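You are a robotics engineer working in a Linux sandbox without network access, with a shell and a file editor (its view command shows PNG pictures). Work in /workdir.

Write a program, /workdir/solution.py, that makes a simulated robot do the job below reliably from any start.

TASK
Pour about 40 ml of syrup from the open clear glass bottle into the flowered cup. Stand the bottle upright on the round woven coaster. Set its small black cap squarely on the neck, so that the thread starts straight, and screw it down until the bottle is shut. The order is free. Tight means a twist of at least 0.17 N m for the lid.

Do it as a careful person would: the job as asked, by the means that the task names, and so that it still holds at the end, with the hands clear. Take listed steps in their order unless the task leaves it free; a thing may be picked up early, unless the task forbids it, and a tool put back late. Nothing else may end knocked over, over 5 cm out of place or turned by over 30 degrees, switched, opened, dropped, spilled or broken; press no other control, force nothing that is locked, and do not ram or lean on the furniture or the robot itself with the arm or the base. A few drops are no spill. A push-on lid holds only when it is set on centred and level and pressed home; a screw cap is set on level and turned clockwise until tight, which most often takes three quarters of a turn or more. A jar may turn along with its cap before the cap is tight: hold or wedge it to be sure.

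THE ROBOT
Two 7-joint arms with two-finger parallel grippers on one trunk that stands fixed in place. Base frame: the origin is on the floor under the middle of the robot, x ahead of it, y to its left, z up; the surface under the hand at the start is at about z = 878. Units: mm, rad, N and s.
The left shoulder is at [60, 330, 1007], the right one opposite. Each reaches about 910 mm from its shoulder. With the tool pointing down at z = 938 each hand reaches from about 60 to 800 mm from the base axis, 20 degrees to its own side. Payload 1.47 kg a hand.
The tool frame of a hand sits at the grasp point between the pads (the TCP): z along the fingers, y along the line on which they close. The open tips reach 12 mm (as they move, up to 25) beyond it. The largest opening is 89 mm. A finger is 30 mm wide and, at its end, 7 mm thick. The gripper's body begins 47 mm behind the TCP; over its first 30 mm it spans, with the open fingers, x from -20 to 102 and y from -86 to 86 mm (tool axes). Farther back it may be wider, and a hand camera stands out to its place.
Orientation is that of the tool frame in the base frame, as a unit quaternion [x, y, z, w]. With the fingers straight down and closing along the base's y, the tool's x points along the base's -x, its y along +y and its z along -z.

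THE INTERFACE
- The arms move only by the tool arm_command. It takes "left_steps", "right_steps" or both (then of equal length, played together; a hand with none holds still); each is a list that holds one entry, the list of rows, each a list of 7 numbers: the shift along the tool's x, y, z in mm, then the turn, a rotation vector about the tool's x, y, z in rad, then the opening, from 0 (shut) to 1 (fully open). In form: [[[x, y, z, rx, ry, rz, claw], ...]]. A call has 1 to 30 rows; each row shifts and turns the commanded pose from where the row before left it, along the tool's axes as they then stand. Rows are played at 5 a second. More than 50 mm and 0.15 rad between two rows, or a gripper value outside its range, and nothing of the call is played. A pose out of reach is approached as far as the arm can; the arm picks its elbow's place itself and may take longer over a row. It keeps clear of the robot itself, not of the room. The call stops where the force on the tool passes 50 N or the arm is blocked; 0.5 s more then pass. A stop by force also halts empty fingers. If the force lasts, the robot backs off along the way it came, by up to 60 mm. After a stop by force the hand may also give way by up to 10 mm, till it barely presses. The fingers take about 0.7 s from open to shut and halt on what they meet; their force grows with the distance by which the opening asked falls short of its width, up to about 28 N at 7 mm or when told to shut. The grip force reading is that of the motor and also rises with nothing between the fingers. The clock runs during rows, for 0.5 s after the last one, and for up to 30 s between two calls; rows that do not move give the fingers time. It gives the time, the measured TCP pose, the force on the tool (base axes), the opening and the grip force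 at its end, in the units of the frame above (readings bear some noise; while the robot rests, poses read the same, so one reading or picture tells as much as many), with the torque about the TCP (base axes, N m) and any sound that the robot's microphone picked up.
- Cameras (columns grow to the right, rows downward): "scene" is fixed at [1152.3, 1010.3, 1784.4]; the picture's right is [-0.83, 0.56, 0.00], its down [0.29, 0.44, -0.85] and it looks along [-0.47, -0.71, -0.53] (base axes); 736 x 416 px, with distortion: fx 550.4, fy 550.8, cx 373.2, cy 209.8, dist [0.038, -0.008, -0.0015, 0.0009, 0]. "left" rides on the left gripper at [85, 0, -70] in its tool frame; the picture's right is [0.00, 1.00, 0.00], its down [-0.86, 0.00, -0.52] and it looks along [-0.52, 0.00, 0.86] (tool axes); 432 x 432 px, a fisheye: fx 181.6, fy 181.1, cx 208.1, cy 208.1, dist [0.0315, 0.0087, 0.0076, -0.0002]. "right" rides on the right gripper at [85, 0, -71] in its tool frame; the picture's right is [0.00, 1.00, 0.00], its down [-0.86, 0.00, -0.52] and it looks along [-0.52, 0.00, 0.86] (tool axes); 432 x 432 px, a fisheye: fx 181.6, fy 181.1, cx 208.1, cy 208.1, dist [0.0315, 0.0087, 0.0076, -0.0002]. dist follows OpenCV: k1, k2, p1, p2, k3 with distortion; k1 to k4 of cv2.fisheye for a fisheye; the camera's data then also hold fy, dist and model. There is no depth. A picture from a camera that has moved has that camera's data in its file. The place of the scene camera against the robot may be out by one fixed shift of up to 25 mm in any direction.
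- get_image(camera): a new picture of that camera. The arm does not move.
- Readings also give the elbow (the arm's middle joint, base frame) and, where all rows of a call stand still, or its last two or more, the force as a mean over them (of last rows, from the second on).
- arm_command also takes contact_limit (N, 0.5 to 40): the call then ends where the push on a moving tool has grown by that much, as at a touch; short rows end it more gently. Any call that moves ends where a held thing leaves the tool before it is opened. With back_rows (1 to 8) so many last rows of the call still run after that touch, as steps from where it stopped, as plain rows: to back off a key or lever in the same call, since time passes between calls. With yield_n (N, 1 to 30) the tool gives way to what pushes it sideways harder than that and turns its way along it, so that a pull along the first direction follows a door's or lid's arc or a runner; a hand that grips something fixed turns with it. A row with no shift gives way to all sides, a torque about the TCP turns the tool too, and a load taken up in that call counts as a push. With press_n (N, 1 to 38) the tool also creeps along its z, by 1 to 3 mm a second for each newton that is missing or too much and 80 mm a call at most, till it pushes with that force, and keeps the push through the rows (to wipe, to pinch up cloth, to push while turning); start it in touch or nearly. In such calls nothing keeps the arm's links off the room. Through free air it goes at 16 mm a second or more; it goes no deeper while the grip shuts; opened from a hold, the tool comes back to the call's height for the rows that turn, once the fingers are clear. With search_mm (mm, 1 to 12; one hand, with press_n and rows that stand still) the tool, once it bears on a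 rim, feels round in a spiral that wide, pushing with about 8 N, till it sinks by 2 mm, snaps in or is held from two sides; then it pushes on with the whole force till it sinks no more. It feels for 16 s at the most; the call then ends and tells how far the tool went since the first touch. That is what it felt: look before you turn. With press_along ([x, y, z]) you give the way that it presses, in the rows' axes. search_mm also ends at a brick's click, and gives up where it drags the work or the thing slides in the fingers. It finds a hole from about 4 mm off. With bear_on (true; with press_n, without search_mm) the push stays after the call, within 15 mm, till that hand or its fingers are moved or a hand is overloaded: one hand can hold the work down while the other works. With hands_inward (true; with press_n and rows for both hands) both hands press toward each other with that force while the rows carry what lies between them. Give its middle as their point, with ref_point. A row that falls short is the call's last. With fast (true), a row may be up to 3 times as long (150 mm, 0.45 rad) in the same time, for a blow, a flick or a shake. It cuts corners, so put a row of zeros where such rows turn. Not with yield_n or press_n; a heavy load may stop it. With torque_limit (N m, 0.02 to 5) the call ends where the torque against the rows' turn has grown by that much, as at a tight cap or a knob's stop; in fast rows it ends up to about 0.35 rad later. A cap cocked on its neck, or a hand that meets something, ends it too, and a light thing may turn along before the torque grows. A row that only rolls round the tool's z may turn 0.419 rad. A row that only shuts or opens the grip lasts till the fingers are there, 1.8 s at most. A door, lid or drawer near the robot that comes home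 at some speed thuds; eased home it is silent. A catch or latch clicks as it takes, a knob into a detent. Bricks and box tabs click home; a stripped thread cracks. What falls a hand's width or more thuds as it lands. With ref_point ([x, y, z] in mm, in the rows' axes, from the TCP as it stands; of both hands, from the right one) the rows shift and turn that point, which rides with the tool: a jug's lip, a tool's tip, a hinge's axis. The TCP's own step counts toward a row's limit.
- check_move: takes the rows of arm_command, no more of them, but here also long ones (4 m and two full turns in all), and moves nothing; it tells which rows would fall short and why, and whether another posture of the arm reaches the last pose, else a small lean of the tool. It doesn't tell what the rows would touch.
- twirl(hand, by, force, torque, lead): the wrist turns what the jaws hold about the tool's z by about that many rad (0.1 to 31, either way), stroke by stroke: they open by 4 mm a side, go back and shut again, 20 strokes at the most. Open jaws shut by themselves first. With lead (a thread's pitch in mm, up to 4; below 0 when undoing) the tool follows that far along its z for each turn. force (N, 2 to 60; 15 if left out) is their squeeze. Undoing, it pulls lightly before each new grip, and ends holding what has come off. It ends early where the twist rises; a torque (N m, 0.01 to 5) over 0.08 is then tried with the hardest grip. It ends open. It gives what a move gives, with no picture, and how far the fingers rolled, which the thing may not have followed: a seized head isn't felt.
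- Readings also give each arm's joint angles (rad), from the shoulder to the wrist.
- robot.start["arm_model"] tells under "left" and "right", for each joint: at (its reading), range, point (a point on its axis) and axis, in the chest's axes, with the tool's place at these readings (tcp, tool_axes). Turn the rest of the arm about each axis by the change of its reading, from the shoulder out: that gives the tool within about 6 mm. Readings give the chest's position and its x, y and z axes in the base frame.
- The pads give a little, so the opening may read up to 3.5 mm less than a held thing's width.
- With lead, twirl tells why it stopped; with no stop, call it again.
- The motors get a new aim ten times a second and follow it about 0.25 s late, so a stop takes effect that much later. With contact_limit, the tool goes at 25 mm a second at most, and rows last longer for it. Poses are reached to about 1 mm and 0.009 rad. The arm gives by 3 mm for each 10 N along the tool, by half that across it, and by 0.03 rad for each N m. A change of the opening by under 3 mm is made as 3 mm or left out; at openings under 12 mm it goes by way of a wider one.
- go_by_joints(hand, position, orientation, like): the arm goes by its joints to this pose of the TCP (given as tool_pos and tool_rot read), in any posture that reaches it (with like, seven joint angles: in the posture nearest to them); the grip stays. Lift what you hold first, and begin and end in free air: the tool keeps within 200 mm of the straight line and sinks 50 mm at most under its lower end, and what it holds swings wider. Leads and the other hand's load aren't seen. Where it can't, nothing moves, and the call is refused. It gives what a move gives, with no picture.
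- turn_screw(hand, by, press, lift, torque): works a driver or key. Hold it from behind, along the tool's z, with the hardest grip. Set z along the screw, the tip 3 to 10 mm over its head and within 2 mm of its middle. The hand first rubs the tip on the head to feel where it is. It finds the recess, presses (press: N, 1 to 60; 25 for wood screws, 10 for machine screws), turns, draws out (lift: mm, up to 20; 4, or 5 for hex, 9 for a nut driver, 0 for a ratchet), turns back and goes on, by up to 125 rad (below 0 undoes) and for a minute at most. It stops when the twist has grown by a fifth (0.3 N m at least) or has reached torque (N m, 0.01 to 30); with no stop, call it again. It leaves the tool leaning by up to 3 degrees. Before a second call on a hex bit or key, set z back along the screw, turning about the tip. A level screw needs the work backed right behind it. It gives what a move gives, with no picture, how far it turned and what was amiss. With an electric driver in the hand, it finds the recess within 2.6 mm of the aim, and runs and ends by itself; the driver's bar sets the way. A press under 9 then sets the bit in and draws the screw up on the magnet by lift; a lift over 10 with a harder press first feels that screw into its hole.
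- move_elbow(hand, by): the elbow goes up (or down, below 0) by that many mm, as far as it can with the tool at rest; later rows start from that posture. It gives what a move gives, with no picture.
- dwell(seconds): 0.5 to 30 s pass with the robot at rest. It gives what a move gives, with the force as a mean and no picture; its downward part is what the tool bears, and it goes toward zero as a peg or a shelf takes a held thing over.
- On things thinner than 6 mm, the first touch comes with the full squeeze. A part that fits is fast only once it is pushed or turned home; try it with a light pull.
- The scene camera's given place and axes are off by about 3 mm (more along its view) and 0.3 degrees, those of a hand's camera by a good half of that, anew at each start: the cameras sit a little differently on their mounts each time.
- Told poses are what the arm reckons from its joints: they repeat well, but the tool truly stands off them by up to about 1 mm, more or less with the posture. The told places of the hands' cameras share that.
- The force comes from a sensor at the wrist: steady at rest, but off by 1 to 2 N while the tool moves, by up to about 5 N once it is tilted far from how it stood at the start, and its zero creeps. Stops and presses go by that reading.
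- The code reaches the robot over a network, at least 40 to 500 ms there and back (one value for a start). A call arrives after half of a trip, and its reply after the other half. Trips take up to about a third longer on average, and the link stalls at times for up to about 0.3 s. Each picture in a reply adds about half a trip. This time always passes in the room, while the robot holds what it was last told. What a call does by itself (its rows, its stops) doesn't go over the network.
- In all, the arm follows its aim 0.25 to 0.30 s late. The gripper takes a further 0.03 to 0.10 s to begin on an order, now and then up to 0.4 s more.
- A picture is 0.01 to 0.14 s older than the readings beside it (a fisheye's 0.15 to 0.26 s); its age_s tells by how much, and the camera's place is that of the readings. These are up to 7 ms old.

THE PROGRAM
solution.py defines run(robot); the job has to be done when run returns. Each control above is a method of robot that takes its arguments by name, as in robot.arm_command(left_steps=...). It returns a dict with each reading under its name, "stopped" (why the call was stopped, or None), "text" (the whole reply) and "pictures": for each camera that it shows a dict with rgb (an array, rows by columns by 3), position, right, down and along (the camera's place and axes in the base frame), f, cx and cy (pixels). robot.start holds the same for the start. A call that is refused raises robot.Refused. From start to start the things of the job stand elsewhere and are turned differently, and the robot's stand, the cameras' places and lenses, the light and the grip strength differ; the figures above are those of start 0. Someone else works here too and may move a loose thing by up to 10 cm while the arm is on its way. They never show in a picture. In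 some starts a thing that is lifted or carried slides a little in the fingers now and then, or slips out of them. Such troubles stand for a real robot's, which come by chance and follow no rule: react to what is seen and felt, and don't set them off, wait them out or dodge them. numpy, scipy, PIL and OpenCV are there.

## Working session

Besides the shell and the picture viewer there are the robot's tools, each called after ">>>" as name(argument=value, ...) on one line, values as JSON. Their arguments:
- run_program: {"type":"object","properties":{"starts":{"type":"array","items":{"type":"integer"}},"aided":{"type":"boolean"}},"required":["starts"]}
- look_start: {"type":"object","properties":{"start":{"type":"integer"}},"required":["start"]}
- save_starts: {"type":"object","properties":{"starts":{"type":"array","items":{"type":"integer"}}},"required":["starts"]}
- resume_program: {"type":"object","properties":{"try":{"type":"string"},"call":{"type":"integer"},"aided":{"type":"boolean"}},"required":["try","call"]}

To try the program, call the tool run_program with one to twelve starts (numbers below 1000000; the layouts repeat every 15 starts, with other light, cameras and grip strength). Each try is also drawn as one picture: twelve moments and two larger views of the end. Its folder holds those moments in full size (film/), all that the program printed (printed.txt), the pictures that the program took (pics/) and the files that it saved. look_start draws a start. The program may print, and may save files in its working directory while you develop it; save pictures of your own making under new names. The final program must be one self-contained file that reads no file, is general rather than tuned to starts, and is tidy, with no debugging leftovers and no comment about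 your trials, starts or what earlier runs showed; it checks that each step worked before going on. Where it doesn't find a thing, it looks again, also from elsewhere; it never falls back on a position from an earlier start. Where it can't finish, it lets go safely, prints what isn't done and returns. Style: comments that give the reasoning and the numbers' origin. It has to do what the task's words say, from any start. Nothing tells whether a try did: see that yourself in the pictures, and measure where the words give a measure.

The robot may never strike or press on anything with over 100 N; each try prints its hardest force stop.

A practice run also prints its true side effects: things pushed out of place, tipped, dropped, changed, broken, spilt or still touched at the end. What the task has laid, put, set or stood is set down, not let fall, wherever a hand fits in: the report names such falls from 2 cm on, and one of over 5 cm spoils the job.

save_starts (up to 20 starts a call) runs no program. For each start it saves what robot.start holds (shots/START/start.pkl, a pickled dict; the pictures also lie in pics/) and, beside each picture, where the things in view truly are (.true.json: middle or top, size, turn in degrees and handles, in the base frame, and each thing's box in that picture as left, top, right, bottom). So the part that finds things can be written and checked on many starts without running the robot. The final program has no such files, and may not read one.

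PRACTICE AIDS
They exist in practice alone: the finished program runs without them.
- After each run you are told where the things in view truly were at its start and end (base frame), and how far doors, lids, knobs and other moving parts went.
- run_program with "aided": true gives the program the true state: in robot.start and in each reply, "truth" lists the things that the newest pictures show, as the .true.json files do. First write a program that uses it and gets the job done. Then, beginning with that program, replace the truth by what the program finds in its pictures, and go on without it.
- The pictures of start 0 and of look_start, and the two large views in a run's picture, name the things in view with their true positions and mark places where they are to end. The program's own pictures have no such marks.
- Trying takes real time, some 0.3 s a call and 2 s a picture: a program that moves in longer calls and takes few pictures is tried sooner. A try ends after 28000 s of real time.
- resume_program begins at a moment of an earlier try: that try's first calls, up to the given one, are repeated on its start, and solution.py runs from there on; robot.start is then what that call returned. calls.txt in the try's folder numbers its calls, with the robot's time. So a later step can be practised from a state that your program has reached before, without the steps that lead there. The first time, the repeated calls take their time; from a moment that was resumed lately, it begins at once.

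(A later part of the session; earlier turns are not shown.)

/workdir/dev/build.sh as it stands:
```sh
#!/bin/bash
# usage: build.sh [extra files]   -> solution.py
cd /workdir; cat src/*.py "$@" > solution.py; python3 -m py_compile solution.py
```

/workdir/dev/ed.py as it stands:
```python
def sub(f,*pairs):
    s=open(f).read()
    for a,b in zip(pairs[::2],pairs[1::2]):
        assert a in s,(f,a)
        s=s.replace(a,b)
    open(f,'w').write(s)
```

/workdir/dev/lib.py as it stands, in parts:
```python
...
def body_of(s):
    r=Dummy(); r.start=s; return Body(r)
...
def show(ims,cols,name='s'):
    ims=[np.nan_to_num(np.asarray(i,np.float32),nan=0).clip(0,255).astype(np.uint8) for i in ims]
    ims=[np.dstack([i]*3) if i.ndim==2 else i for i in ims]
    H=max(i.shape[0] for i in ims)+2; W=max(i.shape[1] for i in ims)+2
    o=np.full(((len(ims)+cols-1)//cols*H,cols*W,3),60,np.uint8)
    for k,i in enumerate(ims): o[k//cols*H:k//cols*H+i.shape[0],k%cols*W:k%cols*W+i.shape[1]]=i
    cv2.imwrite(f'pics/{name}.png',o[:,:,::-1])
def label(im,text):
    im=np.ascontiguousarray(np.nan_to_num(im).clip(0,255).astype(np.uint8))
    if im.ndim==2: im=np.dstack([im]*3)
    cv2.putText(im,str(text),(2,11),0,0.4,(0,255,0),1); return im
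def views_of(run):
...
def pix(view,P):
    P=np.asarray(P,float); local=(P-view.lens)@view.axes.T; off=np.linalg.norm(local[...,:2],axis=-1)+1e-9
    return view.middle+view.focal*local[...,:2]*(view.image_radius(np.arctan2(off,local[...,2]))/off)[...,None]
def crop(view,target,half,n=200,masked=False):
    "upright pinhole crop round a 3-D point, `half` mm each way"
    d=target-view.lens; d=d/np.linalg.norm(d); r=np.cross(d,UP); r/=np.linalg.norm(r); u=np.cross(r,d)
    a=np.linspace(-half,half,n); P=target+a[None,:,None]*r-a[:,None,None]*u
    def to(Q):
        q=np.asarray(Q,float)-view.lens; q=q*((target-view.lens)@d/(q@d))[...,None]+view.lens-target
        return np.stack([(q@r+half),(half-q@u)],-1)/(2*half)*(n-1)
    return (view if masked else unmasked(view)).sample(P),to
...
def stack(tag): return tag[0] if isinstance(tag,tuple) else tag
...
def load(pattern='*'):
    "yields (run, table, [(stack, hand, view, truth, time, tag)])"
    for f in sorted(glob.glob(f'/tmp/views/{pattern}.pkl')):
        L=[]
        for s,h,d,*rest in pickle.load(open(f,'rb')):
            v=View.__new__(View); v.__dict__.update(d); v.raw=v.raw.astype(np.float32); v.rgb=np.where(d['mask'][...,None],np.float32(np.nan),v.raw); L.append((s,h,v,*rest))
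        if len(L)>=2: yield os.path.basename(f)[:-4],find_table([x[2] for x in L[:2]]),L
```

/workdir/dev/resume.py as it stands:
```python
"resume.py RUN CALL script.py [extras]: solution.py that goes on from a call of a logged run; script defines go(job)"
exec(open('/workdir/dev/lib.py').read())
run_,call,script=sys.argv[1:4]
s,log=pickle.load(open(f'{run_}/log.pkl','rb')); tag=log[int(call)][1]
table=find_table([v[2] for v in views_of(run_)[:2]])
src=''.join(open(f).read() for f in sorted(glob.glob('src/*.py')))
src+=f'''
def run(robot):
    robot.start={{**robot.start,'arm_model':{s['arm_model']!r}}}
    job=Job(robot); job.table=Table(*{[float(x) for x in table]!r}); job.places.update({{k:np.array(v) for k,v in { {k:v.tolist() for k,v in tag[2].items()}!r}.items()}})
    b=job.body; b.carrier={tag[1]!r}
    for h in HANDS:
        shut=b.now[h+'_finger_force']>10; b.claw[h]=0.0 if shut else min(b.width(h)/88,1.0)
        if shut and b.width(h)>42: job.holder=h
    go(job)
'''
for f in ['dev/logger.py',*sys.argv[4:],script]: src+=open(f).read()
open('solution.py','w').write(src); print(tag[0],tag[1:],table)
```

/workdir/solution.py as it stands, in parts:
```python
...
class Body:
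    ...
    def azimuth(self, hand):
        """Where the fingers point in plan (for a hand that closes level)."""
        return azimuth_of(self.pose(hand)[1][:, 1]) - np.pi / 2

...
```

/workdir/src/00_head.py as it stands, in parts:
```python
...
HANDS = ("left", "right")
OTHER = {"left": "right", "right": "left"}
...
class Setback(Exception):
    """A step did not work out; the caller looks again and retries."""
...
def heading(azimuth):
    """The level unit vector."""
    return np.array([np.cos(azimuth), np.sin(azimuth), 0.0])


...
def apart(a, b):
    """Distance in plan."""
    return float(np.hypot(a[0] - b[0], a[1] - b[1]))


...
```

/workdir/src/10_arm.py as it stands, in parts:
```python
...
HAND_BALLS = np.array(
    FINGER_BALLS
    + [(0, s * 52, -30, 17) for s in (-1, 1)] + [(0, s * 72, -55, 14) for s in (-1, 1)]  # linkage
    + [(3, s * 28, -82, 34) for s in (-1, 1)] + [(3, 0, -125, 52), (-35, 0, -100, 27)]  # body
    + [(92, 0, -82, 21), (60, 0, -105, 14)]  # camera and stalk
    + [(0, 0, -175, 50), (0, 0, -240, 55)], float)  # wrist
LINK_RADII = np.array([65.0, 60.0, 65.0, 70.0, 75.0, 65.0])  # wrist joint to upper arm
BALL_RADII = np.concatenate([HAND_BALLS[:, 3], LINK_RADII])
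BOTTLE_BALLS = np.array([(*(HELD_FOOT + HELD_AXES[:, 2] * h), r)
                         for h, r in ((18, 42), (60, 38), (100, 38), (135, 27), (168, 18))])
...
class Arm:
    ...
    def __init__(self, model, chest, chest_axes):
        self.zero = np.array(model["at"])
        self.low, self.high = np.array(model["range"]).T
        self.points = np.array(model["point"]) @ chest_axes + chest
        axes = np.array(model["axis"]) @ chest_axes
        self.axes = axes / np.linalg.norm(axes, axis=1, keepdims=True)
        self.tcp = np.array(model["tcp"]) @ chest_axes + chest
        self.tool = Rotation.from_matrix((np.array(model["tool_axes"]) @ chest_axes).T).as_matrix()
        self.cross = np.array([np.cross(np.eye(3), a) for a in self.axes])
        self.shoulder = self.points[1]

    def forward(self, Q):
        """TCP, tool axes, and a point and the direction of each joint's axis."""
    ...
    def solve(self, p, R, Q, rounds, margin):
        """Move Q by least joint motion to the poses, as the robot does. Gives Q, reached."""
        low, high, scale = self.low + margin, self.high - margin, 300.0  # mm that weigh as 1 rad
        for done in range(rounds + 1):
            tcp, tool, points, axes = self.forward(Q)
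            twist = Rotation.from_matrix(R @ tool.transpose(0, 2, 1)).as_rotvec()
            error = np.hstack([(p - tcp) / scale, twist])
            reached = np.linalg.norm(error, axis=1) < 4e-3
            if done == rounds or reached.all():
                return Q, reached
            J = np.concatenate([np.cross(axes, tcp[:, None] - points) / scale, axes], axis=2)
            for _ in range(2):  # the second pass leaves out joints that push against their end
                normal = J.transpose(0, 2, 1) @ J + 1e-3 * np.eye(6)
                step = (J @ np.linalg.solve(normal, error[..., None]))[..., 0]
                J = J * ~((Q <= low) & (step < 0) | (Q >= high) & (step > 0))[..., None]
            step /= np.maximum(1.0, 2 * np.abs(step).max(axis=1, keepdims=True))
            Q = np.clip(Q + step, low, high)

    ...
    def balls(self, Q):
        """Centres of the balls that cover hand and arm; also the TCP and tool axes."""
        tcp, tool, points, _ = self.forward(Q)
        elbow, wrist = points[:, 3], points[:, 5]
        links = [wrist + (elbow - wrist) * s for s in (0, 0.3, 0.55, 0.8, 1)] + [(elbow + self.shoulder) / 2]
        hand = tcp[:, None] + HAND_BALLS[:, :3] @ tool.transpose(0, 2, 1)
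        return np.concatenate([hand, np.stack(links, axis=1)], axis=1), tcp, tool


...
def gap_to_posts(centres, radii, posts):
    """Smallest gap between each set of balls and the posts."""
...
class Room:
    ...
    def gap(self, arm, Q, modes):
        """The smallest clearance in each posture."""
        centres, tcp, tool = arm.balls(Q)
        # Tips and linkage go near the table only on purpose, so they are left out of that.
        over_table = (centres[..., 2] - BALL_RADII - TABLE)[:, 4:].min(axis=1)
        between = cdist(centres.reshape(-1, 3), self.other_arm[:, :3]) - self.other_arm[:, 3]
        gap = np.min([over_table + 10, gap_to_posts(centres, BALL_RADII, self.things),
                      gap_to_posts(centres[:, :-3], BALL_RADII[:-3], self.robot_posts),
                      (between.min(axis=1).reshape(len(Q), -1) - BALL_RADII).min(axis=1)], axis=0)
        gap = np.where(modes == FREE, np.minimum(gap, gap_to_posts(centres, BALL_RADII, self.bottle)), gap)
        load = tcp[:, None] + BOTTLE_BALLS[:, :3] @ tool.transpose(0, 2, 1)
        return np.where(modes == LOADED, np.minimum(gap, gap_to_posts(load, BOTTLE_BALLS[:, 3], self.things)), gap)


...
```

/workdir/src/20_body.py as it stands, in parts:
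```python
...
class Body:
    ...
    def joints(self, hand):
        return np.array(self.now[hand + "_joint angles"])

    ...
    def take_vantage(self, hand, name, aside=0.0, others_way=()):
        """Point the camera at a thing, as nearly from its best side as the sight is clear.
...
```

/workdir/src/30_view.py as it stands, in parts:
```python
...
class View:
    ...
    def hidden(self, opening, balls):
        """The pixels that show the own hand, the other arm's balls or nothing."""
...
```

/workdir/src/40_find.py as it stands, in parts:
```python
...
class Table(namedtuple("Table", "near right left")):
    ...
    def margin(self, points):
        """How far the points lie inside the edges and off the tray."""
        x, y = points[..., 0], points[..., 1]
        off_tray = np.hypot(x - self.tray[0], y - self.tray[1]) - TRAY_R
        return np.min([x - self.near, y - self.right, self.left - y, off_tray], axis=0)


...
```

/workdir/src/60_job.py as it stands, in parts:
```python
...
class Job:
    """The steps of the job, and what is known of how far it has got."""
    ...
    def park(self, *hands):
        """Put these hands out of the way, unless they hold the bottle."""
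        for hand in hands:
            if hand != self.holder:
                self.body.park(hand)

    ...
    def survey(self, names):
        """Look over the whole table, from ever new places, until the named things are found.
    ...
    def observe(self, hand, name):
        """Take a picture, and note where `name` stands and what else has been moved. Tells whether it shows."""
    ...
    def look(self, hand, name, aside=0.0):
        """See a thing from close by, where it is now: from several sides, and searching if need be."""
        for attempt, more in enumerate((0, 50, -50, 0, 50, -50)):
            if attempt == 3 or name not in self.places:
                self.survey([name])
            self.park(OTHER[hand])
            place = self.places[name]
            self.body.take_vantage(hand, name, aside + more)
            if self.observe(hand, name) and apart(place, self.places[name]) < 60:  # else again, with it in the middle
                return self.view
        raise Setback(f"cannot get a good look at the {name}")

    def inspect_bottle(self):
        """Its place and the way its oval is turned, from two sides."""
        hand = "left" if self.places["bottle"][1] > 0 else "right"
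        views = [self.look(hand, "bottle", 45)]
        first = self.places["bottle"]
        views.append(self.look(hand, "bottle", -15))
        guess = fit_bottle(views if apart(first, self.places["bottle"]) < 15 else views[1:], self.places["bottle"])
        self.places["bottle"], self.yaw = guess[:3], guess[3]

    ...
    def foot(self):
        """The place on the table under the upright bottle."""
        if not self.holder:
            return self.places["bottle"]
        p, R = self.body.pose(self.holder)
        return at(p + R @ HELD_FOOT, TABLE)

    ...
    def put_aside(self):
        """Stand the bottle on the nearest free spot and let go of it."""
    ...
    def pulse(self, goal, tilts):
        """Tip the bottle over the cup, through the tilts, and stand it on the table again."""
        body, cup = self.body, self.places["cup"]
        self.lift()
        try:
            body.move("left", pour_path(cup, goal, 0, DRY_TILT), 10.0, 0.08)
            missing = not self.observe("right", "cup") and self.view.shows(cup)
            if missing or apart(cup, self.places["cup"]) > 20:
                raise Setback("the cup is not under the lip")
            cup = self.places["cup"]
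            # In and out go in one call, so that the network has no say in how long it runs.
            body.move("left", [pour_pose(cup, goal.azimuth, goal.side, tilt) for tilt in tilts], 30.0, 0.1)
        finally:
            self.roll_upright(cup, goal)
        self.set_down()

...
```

View /workdir/pics/s.png

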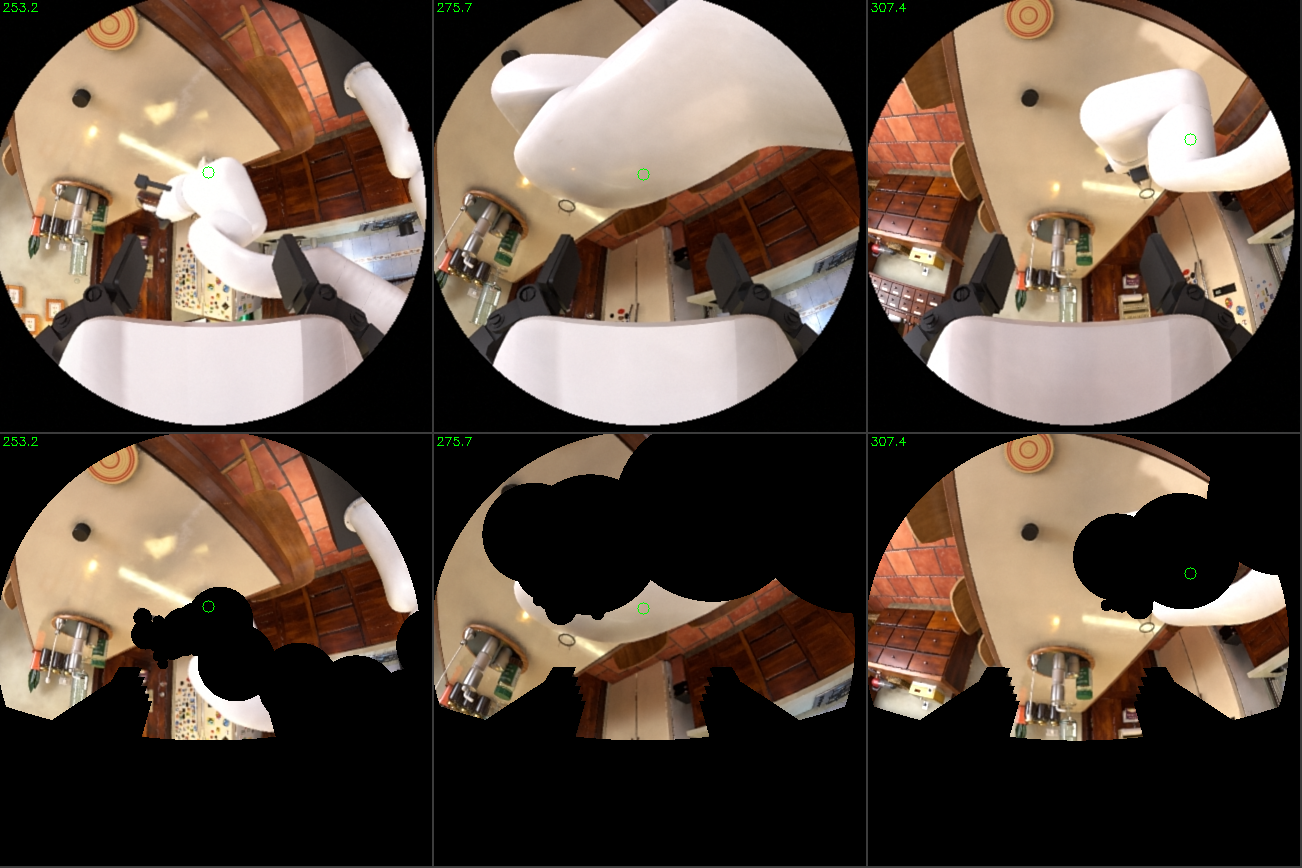

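```bash
cd /workdir; cat > dev/g10.py <<'EOF'
exec(open('/workdir/dev/lib.py').read())
ims=[]
def extra(arm,q):
    tcp,tool,P,A=arm.forward(q[None]); P,A=P[0],A[0]; elbow,wrist=P[3],P[5]
    return [(*(wrist+(elbow-wrist)*s+A[5]*o),r) for s,o,r in eval(sys.argv[1])]
for run,sel in (('032_start73',(253.2,275.7,307.4,292.3)),('030_start34',None),('030_start40',None),('030_start44',None),('030_start53',None)):
    s,_=pickle.load(open(f'runs/{run}/log.pkl','rb')); b=body_of(s); n=0
    for tag,h,v,T,now in views_of('runs/'+run):
        if h=='right' and (now['time'] in sel if sel else ('pulse' in tag[0] and n==0 or 'fetch_cap>look' in tag[0] and n==1)):
            n+=1; b.now=now; b.carrier=None; v.rgb=v.raw
            m0=v.hidden(89,b.balls('left')); m1=v.hidden(89,np.vstack([b.balls('left'),extra(b.arms['left'],b.joints('left'))]))
            im=label(v.raw,f'{run[-2:]} {now["time"]}')
            for m,c in ((m1,(255,0,255)),(m0,(0,255,0))): im[m^ndimage.binary_erosion(m)]=c
            ims.append(im[:330,40:400])
show(ims,4)
EOF
python3 dev/g10.py '[(0,70,55),(0.27,70,52),(0.52,40,58)]'
```

```text
(no output)
```

View /workdir/pics/s.png

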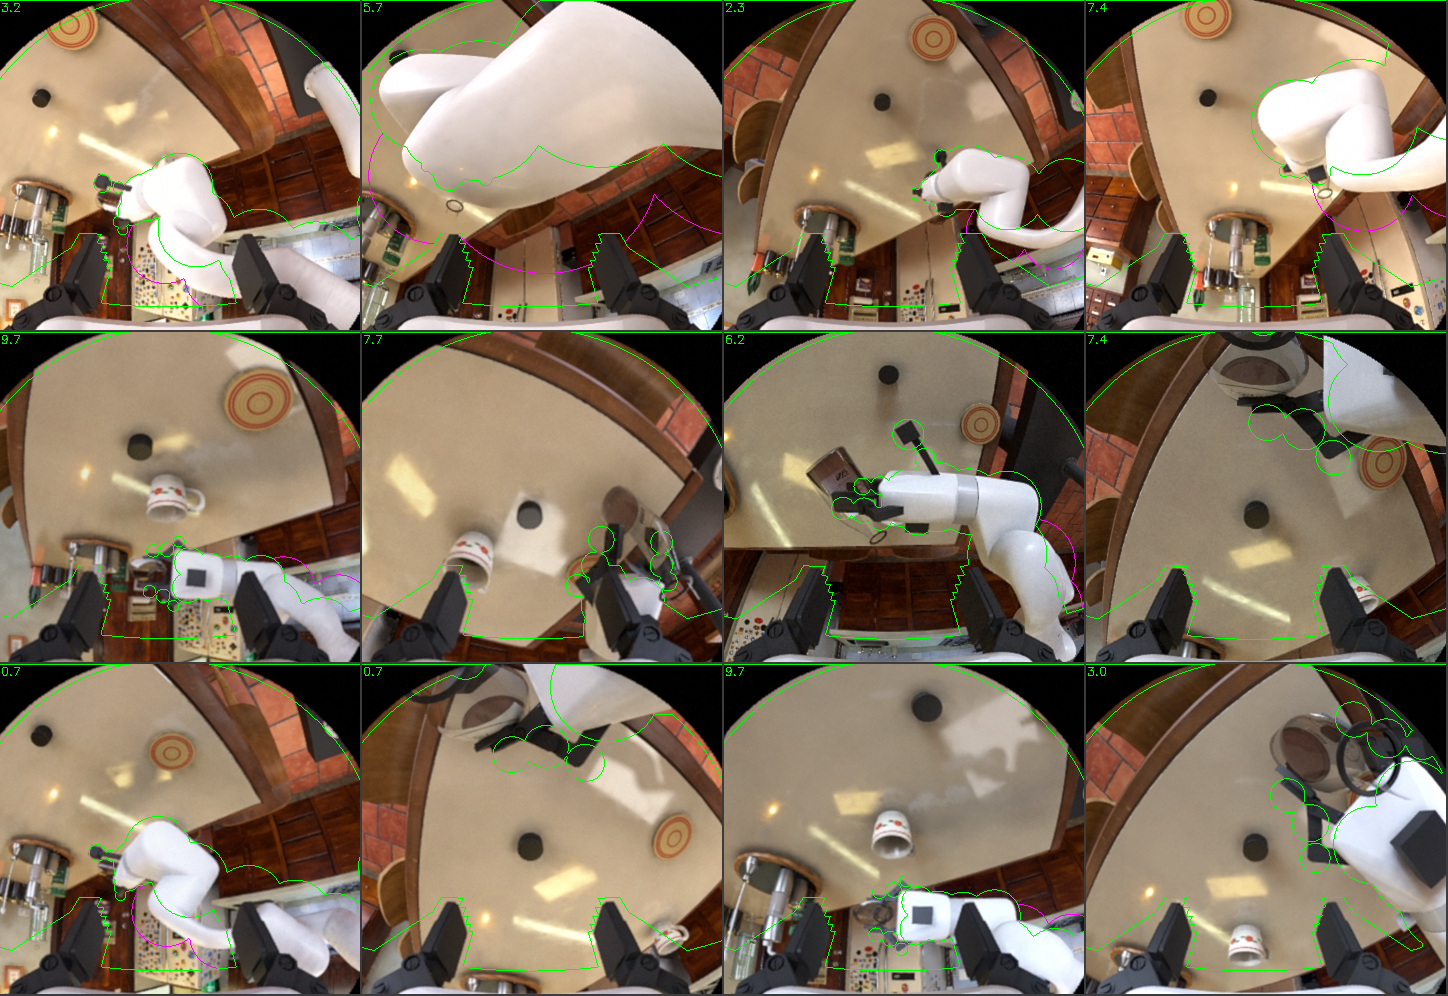

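```bash
cd /workdir; cat > /tmp/e.py <<'EOF'
exec(open('/workdir/dev/ed.py').read())
sub('src/10_arm.py','''LINK_RADII = np.array([65.0, 60.0, 65.0, 70.0, 75.0, 65.0])  # wrist joint to upper arm
BALL_RADII = np.concatenate([HAND_BALLS[:, 3], LINK_RADII])
''','''# The forearm, as (share of the way from wrist to elbow, shift along the wrist's axis,
# radius): it bends out to meet the wrist joint from the side. One ball is the upper arm.
FOREARM_BALLS = np.array([(0, 0, 65), (0, 55, 50), (0.3, 0, 60), (0.27, 55, 50),
                          (0.55, 12, 68), (0.8, 0, 70), (1, 0, 75)])
BALL_RADII = np.concatenate([HAND_BALLS[:, 3], FOREARM_BALLS[:, 2], [65]])
''','''        tcp, tool, points, _ = self.forward(Q)
        elbow, wrist = points[:, 3], points[:, 5]
        links = [wrist + (elbow - wrist) * s for s in (0, 0.3, 0.55, 0.8, 1)] + [(elbow + self.shoulder) / 2]
        hand = tcp[:, None] + HAND_BALLS[:, :3] @ tool.transpose(0, 2, 1)
        return np.concatenate([hand, np.stack(links, axis=1)], axis=1), tcp, tool
''','''        tcp, tool, points, axes = self.forward(Q)
        elbow, wrist = points[:, 3:4], points[:, 5:6]
        hand = tcp[:, None] + HAND_BALLS[:, :3] @ tool.transpose(0, 2, 1)
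        forearm = wrist + (elbow - wrist) * FOREARM_BALLS[:, :1] + axes[:, 5:6] * FOREARM_BALLS[:, 1:2]
        return np.concatenate([hand, forearm, (elbow + self.shoulder) / 2], axis=1), tcp, tool
''','''        gap = np.min([over_table + 10, gap_to_posts(centres, BALL_RADII, self.things),
''','''        # The last three balls are near the own shoulder by nature.
        gap = np.min([over_table + 10, gap_to_posts(centres, BALL_RADII, self.things),
''')
s=open('src/60_job.py').read()
a=s.index('        for attempt, more in enumerate((0, 50, -50, 0, 50, -50)):'); b=s.index('    def inspect_bottle')
s=s[:a]+'''        with suppress(Setback):
            for attempt, more in enumerate((0, 50, -50, 0, 50, -50)):
                if attempt == 3 or name not in self.places:
                    self.survey([name])
                place = self.places[name]
                self.park(OTHER[hand])
                self.body.take_vantage(hand, name, aside + more)
                if self.observe(hand, name) and apart(place, self.places[name]) < 60:  # else it is far off centre
                    return self.view
        if self.holder:  # that arm may be hiding it
            self.put_aside()
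        raise Setback(f"cannot get a good look at the {name}")

'''+s[b:]
open('src/60_job.py','w').write(s)
sub('src/60_job.py','''                raise Setback("the cup is not under the lip")
''','''                self.bad_spots.append(goal.foot)
                raise Setback("the cup is not under the lip")
''')
sub('dev/g10.py',"np.vstack([b.balls('left'),extra(b.arms['left'],b.joints('left'))])","b.balls('left')")
EOF
python3 /tmp/e.py; dev/build.sh; cat > dev/g11.py <<'EOF'
exec(open('/workdir/dev/lib.py').read())
ims=[]
for run,hh,sel in (('032_start73','right',lambda t,n:n['time'] in(253.2,275.7,307.4,292.3)),('030_start40','left',lambda t,n:'gauge' in t[0]),('030_start44','left',lambda t,n:'gauge' in t[0] or 'survey' in t[0]),('030_start53','left',lambda t,n:'gauge' in t[0] or 'survey' in t[0]),('030_start34','left',lambda t,n:'gauge' in t[0] or 'survey' in t[0])):
    n=0
    for tag,h,v,T,now in views_of('runs/'+run):
        if h==hh and sel(tag,now) and n<(4 if h=='right' else 2):
            n+=1; m=np.isnan(v.rgb[...,0]); im=label(v.raw,''); im[m^ndimage.binary_erosion(m)]=(0,255,0); ims.append(im[:330,40:400] if h=='right' else cv2.resize(im,(360,360))[:330])
show(ims,4)
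EOF
python3 dev/g11.py; dev/f2.sh '[12,0,1,2,3,4,5,6]' '[7,8,9,10,11,13,14]' '[0]'
```

```text
12 0 None cpu 40 sim 314 pics 38 6  r90 []  Done.
0 0 None cpu 14 sim 287 pics 32 5  r90 []  Done.
1 0 None cpu 16 sim 255 pics 32 5  r90 []  Done.
2 0 None cpu 31 sim 298 pics 37 6  r90 []  Done.
3 0 None cpu 32 sim 329 pics 37 6  r90 []  Done.
4 0 None cpu 42 sim 322 pics 38 6  r90 []  Done.
5 0 None cpu 37 sim 311 pics 37 6  r90 []  Done.
6 0 None cpu 14 sim 256 pics 32 5  r90 []  Done.
7 0 None cpu 32 sim 305 pics 37 6  r90 []  Done.
8 0 None cpu 47 sim 333 pics 40 6  r90 []  Done.
9 0 None cpu 32 sim 319 pics 37 6  r90 []  Done.
10 0 None cpu 37 sim 317 pics 38 6  r90 []  Done.
11 0 None cpu 12 sim 277 pics 32 5  r90 []  Done.
13 0 None cpu 16 sim 261 pics 33 5  r90 []  Done.
14 0 None cpu 34 sim 308 pics 37 6  r90 []  Done.
```

View /workdir/pics/s.png

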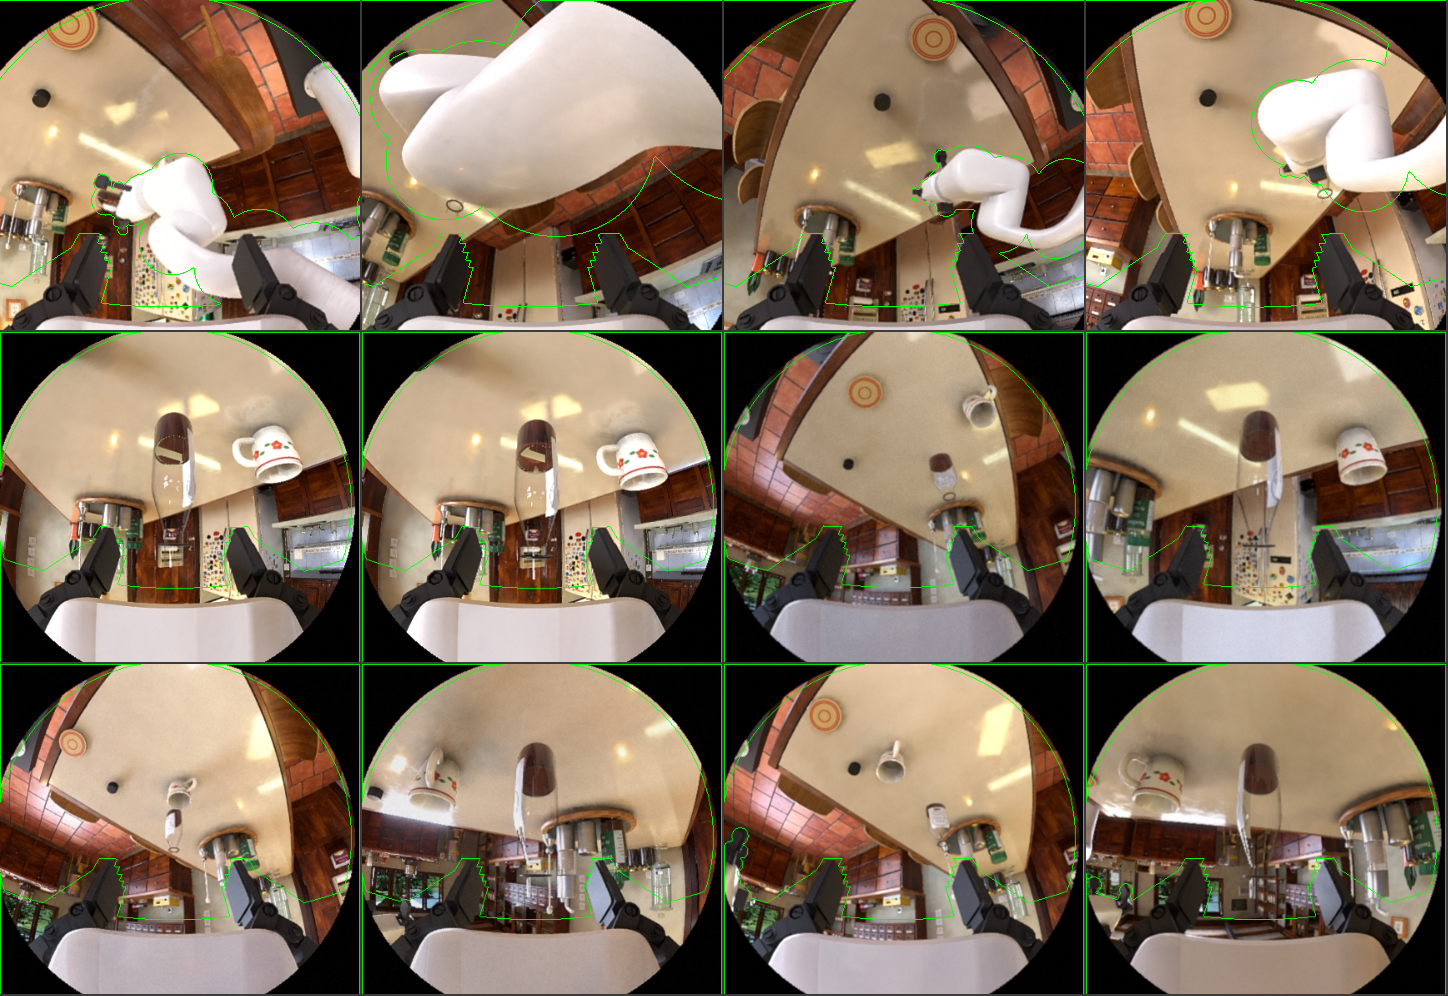

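```bash
cd /workdir; cp solution.py /tmp/final_032.py; python3 - <<'EOF'
exec(open('/workdir/dev/lib.py').read())
s,log=pickle.load(open('runs/032_start73/log.pkl','rb')); b=body_of(s)
q=np.array([[.3,.2,.1,1.7,.5,.4,.3]])
print(np.abs(b.arms['left'].forward(q)[3]-b.arms['right'].forward(q)[3]).max())
for i,(n,tag,kw,r) in enumerate(log):
    if 262<r.get('time',0)<274: print(i+1,n,tag[0][-50:],r['time'])
EOF
cat > dev/x5.py <<'EOF'
def go(job):
    job.full=127.2; job.yaw=job.body.azimuth('left')
    for step in (job.pour,job.cap,job.stand_on_coaster,job.clear_hands): print(step.__name__,job.attempt(step))
EOF
```

```text
2.0
109 arm_command _pour>pulse>roll_upright>play 264.3
110 arm_command _pour>pulse>set_down>lower>play 267.8
111 go_by_joints _pour>look>take_vantage>go_to_one_of>begin>swing 272.1
```

```bash
cd /workdir; python3 - <<'EOF'
exec(open('/workdir/dev/lib.py').read())
s,log=pickle.load(open('runs/032_start73/log.pkl','rb')); b=body_of(s)
q=np.array([[.3,.2,.1,1.7,.5,.4,.3]])
for h in HANDS:
    tcp,tool,P,A=b.arms[h].forward(q); print(h,tcp,'\n',np.hstack([P[0],A[0]]),b.arms[h].low,b.arms[h].high)
EOF
```

```text
left [[ 696.24   51.64 1142.51]] 
 [[  60.07  329.99 1007.1     0.      0.     -1.  ]
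 [  60.07  329.99 1007.1     0.3     0.96    0.  ]
 [ 115.73  312.78 1294.24   -0.19    0.06   -0.98]
 [ 163.05  292.61 1283.86    0.39    0.92   -0.02]
 [ 484.6   156.58 1246.77   -0.87    0.37    0.32]
 [ 484.6   156.58 1246.77    0.19    0.86   -0.47]
 [ 602.67  123.37 1234.93   -0.62    0.48    0.62]] [-3.05 -2.02 -3.05 -0.05 -3.05 -1.66 -3.05] [3.05 2.06 3.05 3.16 3.05 3.11 3.05]
right [[ 696.41  -51.94 1142.61]] 
 [[  59.93 -330.01 1007.1     0.      0.      1.  ]
 [  59.93 -330.01 1007.1    -0.3     0.96    0.  ]
 [ 115.58 -312.78 1294.24    0.19    0.06    0.98]
 [ 162.89 -292.73 1283.9    -0.39    0.92    0.02]
 [ 484.54 -156.68 1246.83    0.87    0.37   -0.32]
 [ 484.54 -156.68 1246.83   -0.19    0.86    0.47]
 [ 602.71 -123.61 1234.92    0.63    0.48   -0.62]] [-3.05 -2.02 -3.05 -0.05 -3.05 -1.66 -3.05] [3.05 2.06 3.05 3.16 3.05 3.11 3.05]
```

```bash
cd /workdir; cat > dev/g12.py <<'EOF'
exec(open('/workdir/dev/lib.py').read())
C=[]
for run in ['runs/032_start61','runs/030_start31','runs/030_start35','runs/030_start39','runs/030_start41','runs/030_start44','runs/030_start48']:
    s,_=pickle.load(open(f'{run}/log.pkl','rb')); b=body_of(s); best=None
    for tag,h,v,T,now in views_of(run):
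        if h=='left':
            b.now=now; tcp,tool,P,A=b.arms['right'].forward(b.joints('right')[None]); w=P[0,5]; a=A[0,5]
            x,y=pix(v,w); d=w-v.lens; side=np.linalg.norm(np.cross(a,d))/np.linalg.norm(d)**2
            if np.hypot(x-208,y-208)<205 and y<340 and (best is None or side>best[0]): best=(side,v,w,a,P[0,3])
    if best: C.append(best)
ims=[]
for side,v,w,a,e in C:
    im,to=crop(v,w*.8+e*.2,260,300); im=label(im,'')
    for o,c in ((70,(0,255,0)),(-70,(255,0,0))):
        for s_ in (0,.27): cv2.circle(im,tuple(map(int,to(w+(e-w)*s_+a*o))),4,c,-1)
    ims.append(im)
print(len(ims)); show(ims,4)
EOF
python3 dev/g12.py
```

```text
5
```

View /workdir/pics/s.png

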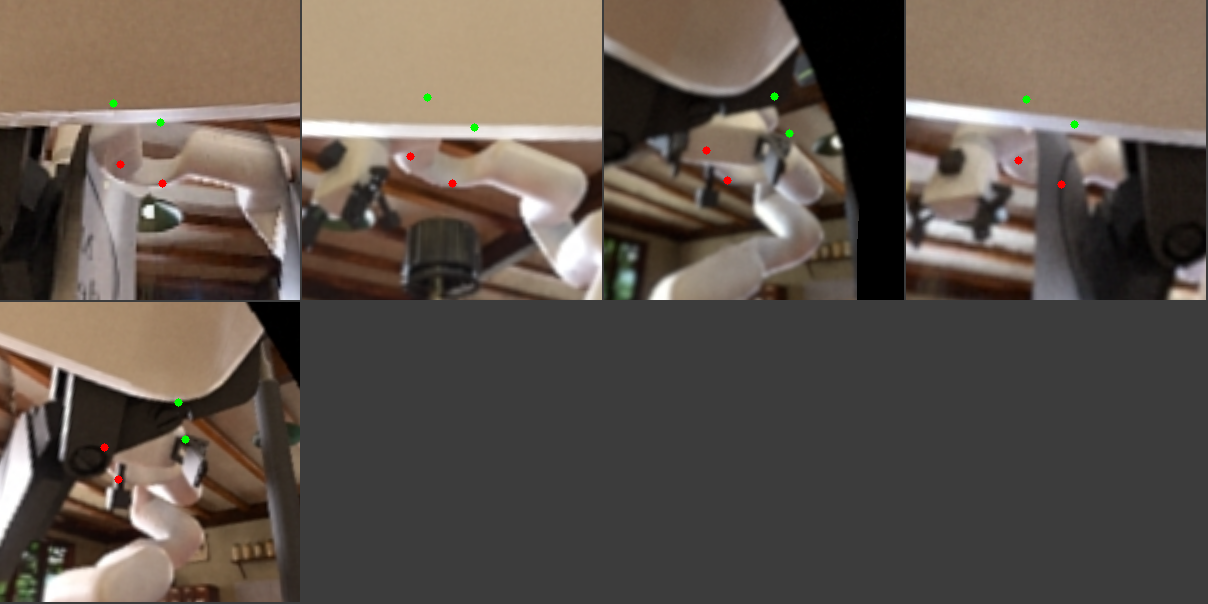

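```bash
cd /workdir; cat > /tmp/e.py <<'EOF'
exec(open('/workdir/dev/ed.py').read())
sub('src/10_arm.py','''        self.shoulder = self.points[1]
''','''        self.shoulder = self.points[1]
        self.side = np.sign(self.shoulder[1])  # the arms are mirror images
''','axes[:, 5:6] * FOREARM_BALLS[:, 1:2]','self.side * axes[:, 5:6] * FOREARM_BALLS[:, 1:2]')
EOF
python3 /tmp/e.py; dev/build.sh; cp solution.py /tmp/final_032.py; python3 dev/resume.py runs/032_start73 110 dev/x5.py
```

```text
_pour>look>take_vantage>go_to_one_of>begin>swing (None, {'tray': array([1176.,    4.,  880.]), 'cup': array([585.  , 243.25, 880.  ]), 'cap': array([ 579., -153.,  880.]), 'coaster': array([ 412.25, -165.75,  880.  ]), 'bottle': array([681.73, 129.16, 880.  ])}) Table(near=np.float64(376.0), right=np.float64(-316.0), left=np.float64(324.0))
```

>>> resume_program(try="032_start73", call=110, aided=true)

```text
start 73: the program ran to its end; ended at 561 s after 148 calls; force stops 0; side effects: none; picture: runs/033_start73/film.png
truly, at the start (base frame, mm): syrup bottle middle [681.0, -244.0, 971.0], turned 3.0 degrees; floral cup middle [575.0, 231.0, 914.0], turned -121.0 degrees; woven coaster middle [411.0, -164.0, 883.0], turned 100.0 degrees; lid middle [580.0, -150.0, 891.0], turned -90.0 degrees
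truly, at the end (base frame, mm): syrup bottle middle [409.0, -166.0, 977.0], turned -36.0 degrees; floral cup middle [575.0, 231.0, 914.0], turned -121.0 degrees; woven coaster middle [411.0, -164.0, 883.0], turned 100.0 degrees; lid middle [409.0, -166.0, 1061.0], turned -6.0 degrees
truly, parts that move: salt mill top turns from 0 (shut) to 360 (open) degrees: 0 at the start, 0 to 0 on the way, 0 at the end
23.3 ml poured, 103.9 ml left.
34.9 ml poured, 92.3 ml left.
40.2 ml poured, 87.0 ml left.
pour True
  123 518.1 go>cap>screw_cap twirl the twist at the wrist rose to the torque asked for {'fingers rolled': 3.857, 'strokes': 4} 
The cap is tight after 221 degrees.
cap True
stand_on_coaster True
clear_hands True
calls 148 time 560.4
```

```bash
cd /workdir; cat > dev/x6.py <<'EOF'

_look=Job.look; _insp=Job.inspect_bottle; DONE=set()
def _shift(job,name):
    if name in DONE: return
    DONE.add(name); rng=np.random.default_rng(int(abs(job.places['cup'][0]*7))+len(name))
    for _ in range(300):
        p=job.places[name]+heading(rng.uniform(0,7))*rng.uniform(45,100)
        others=[v for k,v in job.places.items() if k not in(name,'tray')]+[job.foot()]*(name!='bottle')
        if job.table.margin(p)>45 and all(apart(p,v)>115 for v in others):
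            print('   SHIFT',name,(p-job.places[name])[:2].round(),job.body.now['time']); job.places[name]=p; return
def look(self,hand,name,aside=0.0):
    v=_look(self,hand,name,aside)
    if name in('cup','coaster') or name=='cap' and self.bottle_is_ready: _shift(self,name)
    return v
def insp(self): _insp(self); _shift(self,'bottle')
Job.look=look; Job.inspect_bottle=insp
EOF
dev/build.sh dev/logger.py dev/x6.py
```

```text
(no output)
```

>>> run_program(starts=[63,67,69,70,74], aided=true)

```text
start 63: the program ran to its end; ended at 581 s after 325 calls; force stops 0; side effects: none; picture: runs/034_start63/film.png
truly, at the start (base frame, mm): syrup bottle middle [790.0, -97.0, 971.0], turned 46.0 degrees; floral cup middle [398.0, 112.0, 914.0], turned -109.0 degrees; woven coaster middle [665.0, -8.0, 883.0], turned -152.0 degrees; lid middle [580.0, -150.0, 891.0], turned -90.0 degrees
truly, at the end (base frame, mm): syrup bottle middle [668.0, -10.0, 977.0], turned 35.0 degrees; floral cup middle [398.0, 112.0, 914.0], turned -109.0 degrees; woven coaster middle [665.0, -8.0, 883.0], turned -152.0 degrees
truly, parts that move: salt mill top turns from 0 (shut) to 360 (open) degrees: 0 at the start, 0 to 0 on the way, 0 at the end; turntable turns from 0 (shut) to 360 (open) degrees: 0 at the start, 0 to 0 on the way, 0 at the end
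   SHIFT cup [96.  0.] 31.0
   SHIFT bottle [-56. -35.] 50.6
Setback: the bottle is not where it was.
0.0 ml poured, 88.0 ml left.
30.2 ml poured, 57.8 ml left.
The bottle slid 24 mm in the fingers.
37.3 ml poured, 50.7 ml left.
38.3 ml poured, 49.7 ml left.
   SHIFT cap [-13. -60.] 405.4
Setback: the cap is not as it was.
  257 479.6 cap>screw_cap twirl the twist at the wrist rose to the torque asked for {'fingers rolled': 4.067, 'strokes': 3} 
The cap is tight after 233 degrees.
   SHIFT coaster [ 43. -60.] 487.7
Setback: the coaster is not under the bottle.
Done.
calls 323 time 581.0

start 67: the program ran to its end; ended at 684 s after 361 calls; force stops 0; side effects: none; picture: runs/034_start67/film.png
truly, at the start (base frame, mm): syrup bottle middle [759.0, 76.0, 971.0], turned -122.0 degrees; floral cup middle [658.0, 292.0, 914.0], turned -28.0 degrees; woven coaster middle [476.0, -67.0, 883.0], turned 167.0 degrees
truly, at the end (base frame, mm): syrup bottle middle [759.0, 76.0, 971.0], turned -122.0 degrees; floral cup middle [658.0, 292.0, 914.0], turned -28.0 degrees; woven coaster middle [476.0, -67.0, 883.0], turned 167.0 degrees
   SHIFT cup [-20. -87.] 38.4
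Setback: cannot get a good look at the bottle.
Setback: cannot get a good look at the bottle.
Setback: cannot get a good look at the bottle.
Setback: cannot get a good look at the bottle.
Setback: cannot get a good look at the bottle.
Setback: cannot get a good look at the bottle.
Setback: cannot get a good look at the bottle.
Setback: cannot get a good look at the bottle.
Not done: pour the syrup, screw the cap on, stand the bottle on the coaster.
calls 361 time 683.6

start 69: the program ran to its end; ended at 541 s after 286 calls; force stops 0; side effects: none; picture: runs/034_start69/film.png
truly, at the start (base frame, mm): syrup bottle middle [885.0, -90.0, 971.0], turned -99.0 degrees; floral cup middle [697.0, 298.0, 914.0], turned 70.0 degrees; woven coaster middle [417.0, -32.0, 883.0], turned 139.0 degrees; lid middle [530.0, -100.0, 891.0], turned -90.0 degrees
truly, at the end (base frame, mm): syrup bottle middle [417.0, -33.0, 977.0], turned -119.0 degrees; floral cup middle [697.0, 298.0, 914.0], turned 71.0 degrees; woven coaster middle [417.0, -32.0, 883.0], turned 139.0 degrees; lid middle [417.0, -33.0, 1061.0], turned -48.0 degrees
truly, parts that move: salt mill top turns from 0 (shut) to 360 (open) degrees: 0 at the start, 0 to 0 on the way, 0 at the end; turntable turns from 0 (shut) to 360 (open) degrees: 0 at the start, 0 to 0 on the way, 0 at the end
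   SHIFT cup [51. 30.] 33.4
   SHIFT bottle [ 37. -77.] 53.5
Setback: the bottle is not where it was.
0.0 ml poured, 116.6 ml left.
35.3 ml poured, 81.3 ml left.
40.5 ml poured, 76.0 ml left.
   SHIFT cap [41. 54.] 356.9
Setback: the cap is not as it was.
  219 444.8 cap>screw_cap twirl the twist at the wrist rose to the torque asked for {'fingers rolled': 4.328, 'strokes': 4} 
The cap is tight after 248 degrees.
   SHIFT coaster [-46.  59.] 453.8
Setback: the coaster is not under the bottle.
Done.
calls 286 time 541.0

start 70: the program ran to its end; ended at 606 s after 329 calls; force stops 0; side effects: none; picture: runs/034_start70/film.png
truly, at the start (base frame, mm): syrup bottle middle [683.0, -347.0, 971.0], turned -133.0 degrees; floral cup middle [589.0, 69.0, 914.0], turned -60.0 degrees; woven coaster middle [392.0, -112.0, 883.0], turned 84.0 degrees
truly, at the end (base frame, mm): syrup bottle middle [395.0, -119.0, 977.0], turned 115.0 degrees; floral cup middle [589.0, 69.0, 914.0], turned -60.0 degrees; woven coaster middle [392.0, -112.0, 883.0], turned 84.0 degrees; lid middle [395.0, -119.0, 1061.0], turned 5.0 degrees
truly, parts that move: salt mill top turns from 0 (shut) to 360 (open) degrees: 0 at the start, 0 to 0 on the way, 0 at the end
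   SHIFT cup [65. 45.] 28.9
   SHIFT bottle [20. 59.] 42.9
Setback: the bottle is not where it was.
The bottle slid 23 mm in the fingers.
0.0 ml poured, 119.0 ml left.
The bottle slid 25 mm in the fingers.
35.8 ml poured, 83.2 ml left.
38.4 ml poured, 80.6 ml left.
   SHIFT cap [-70.  48.] 427.7
Setback: the cap is not as it was.
  264 503.8 cap>screw_cap twirl the twist at the wrist rose to the torque asked for {'fingers rolled': 4.538, 'strokes': 3} 
The cap is tight after 260 degrees.
   SHIFT coaster [63. 70.] 511.6
Setback: the coaster is not under the bottle.
Done.
calls 329 time 605.8

start 74: the program ran to its end; ended at 702 s after 320 calls; force stops 0; side effects: none; picture: runs/034_start74/film.png
truly, at the start (base frame, mm): syrup bottle middle [766.0, 144.0, 971.0], turned 75.0 degrees; floral cup middle [643.0, 332.0, 914.0], turned 123.0 degrees; woven coaster middle [461.0, 115.0, 883.0], turned -45.0 degrees; lid middle [580.0, -100.0, 891.0], turned -90.0 degrees
truly, at the end (base frame, mm): syrup bottle middle [461.0, 114.0, 977.0], turned 60.0 degrees; floral cup middle [643.0, 332.0, 914.0], turned 123.0 degrees; woven coaster middle [461.0, 115.0, 883.0], turned -45.0 degrees; lid middle [461.0, 114.0, 1061.0], turned 125.0 degrees
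truly, parts that move: salt mill top turns from 0 (shut) to 360 (open) degrees: 0 at the start, 0 to 0 on the way, 0 at the end; turntable turns from 0 (shut) to 360 (open) degrees: 0 at the start, 0 to 0 on the way, 0 at the end
   SHIFT cup [ 83. -16.] 37.1
   SHIFT bottle [-75.  31.] 55.3
Setback: the bottle is not where it was.
0.0 ml poured, 109.6 ml left.
35.8 ml poured, 73.8 ml left.
Setback: the level cannot be read here.
37.8 ml poured, 71.8 ml left.
   SHIFT cap [71. 15.] 478.8
Setback: the cap is not as it was.
  252 573.7 cap>screw_cap twirl the twist at the wrist rose to the torque asked for {'fingers rolled': 3.7, 'strokes': 3} 
The cap is tight after 212 degrees.
   SHIFT coaster [-35.  68.] 583.3
Setback: the coaster is not under the bottle.
Done.
calls 320 time 701.8
```

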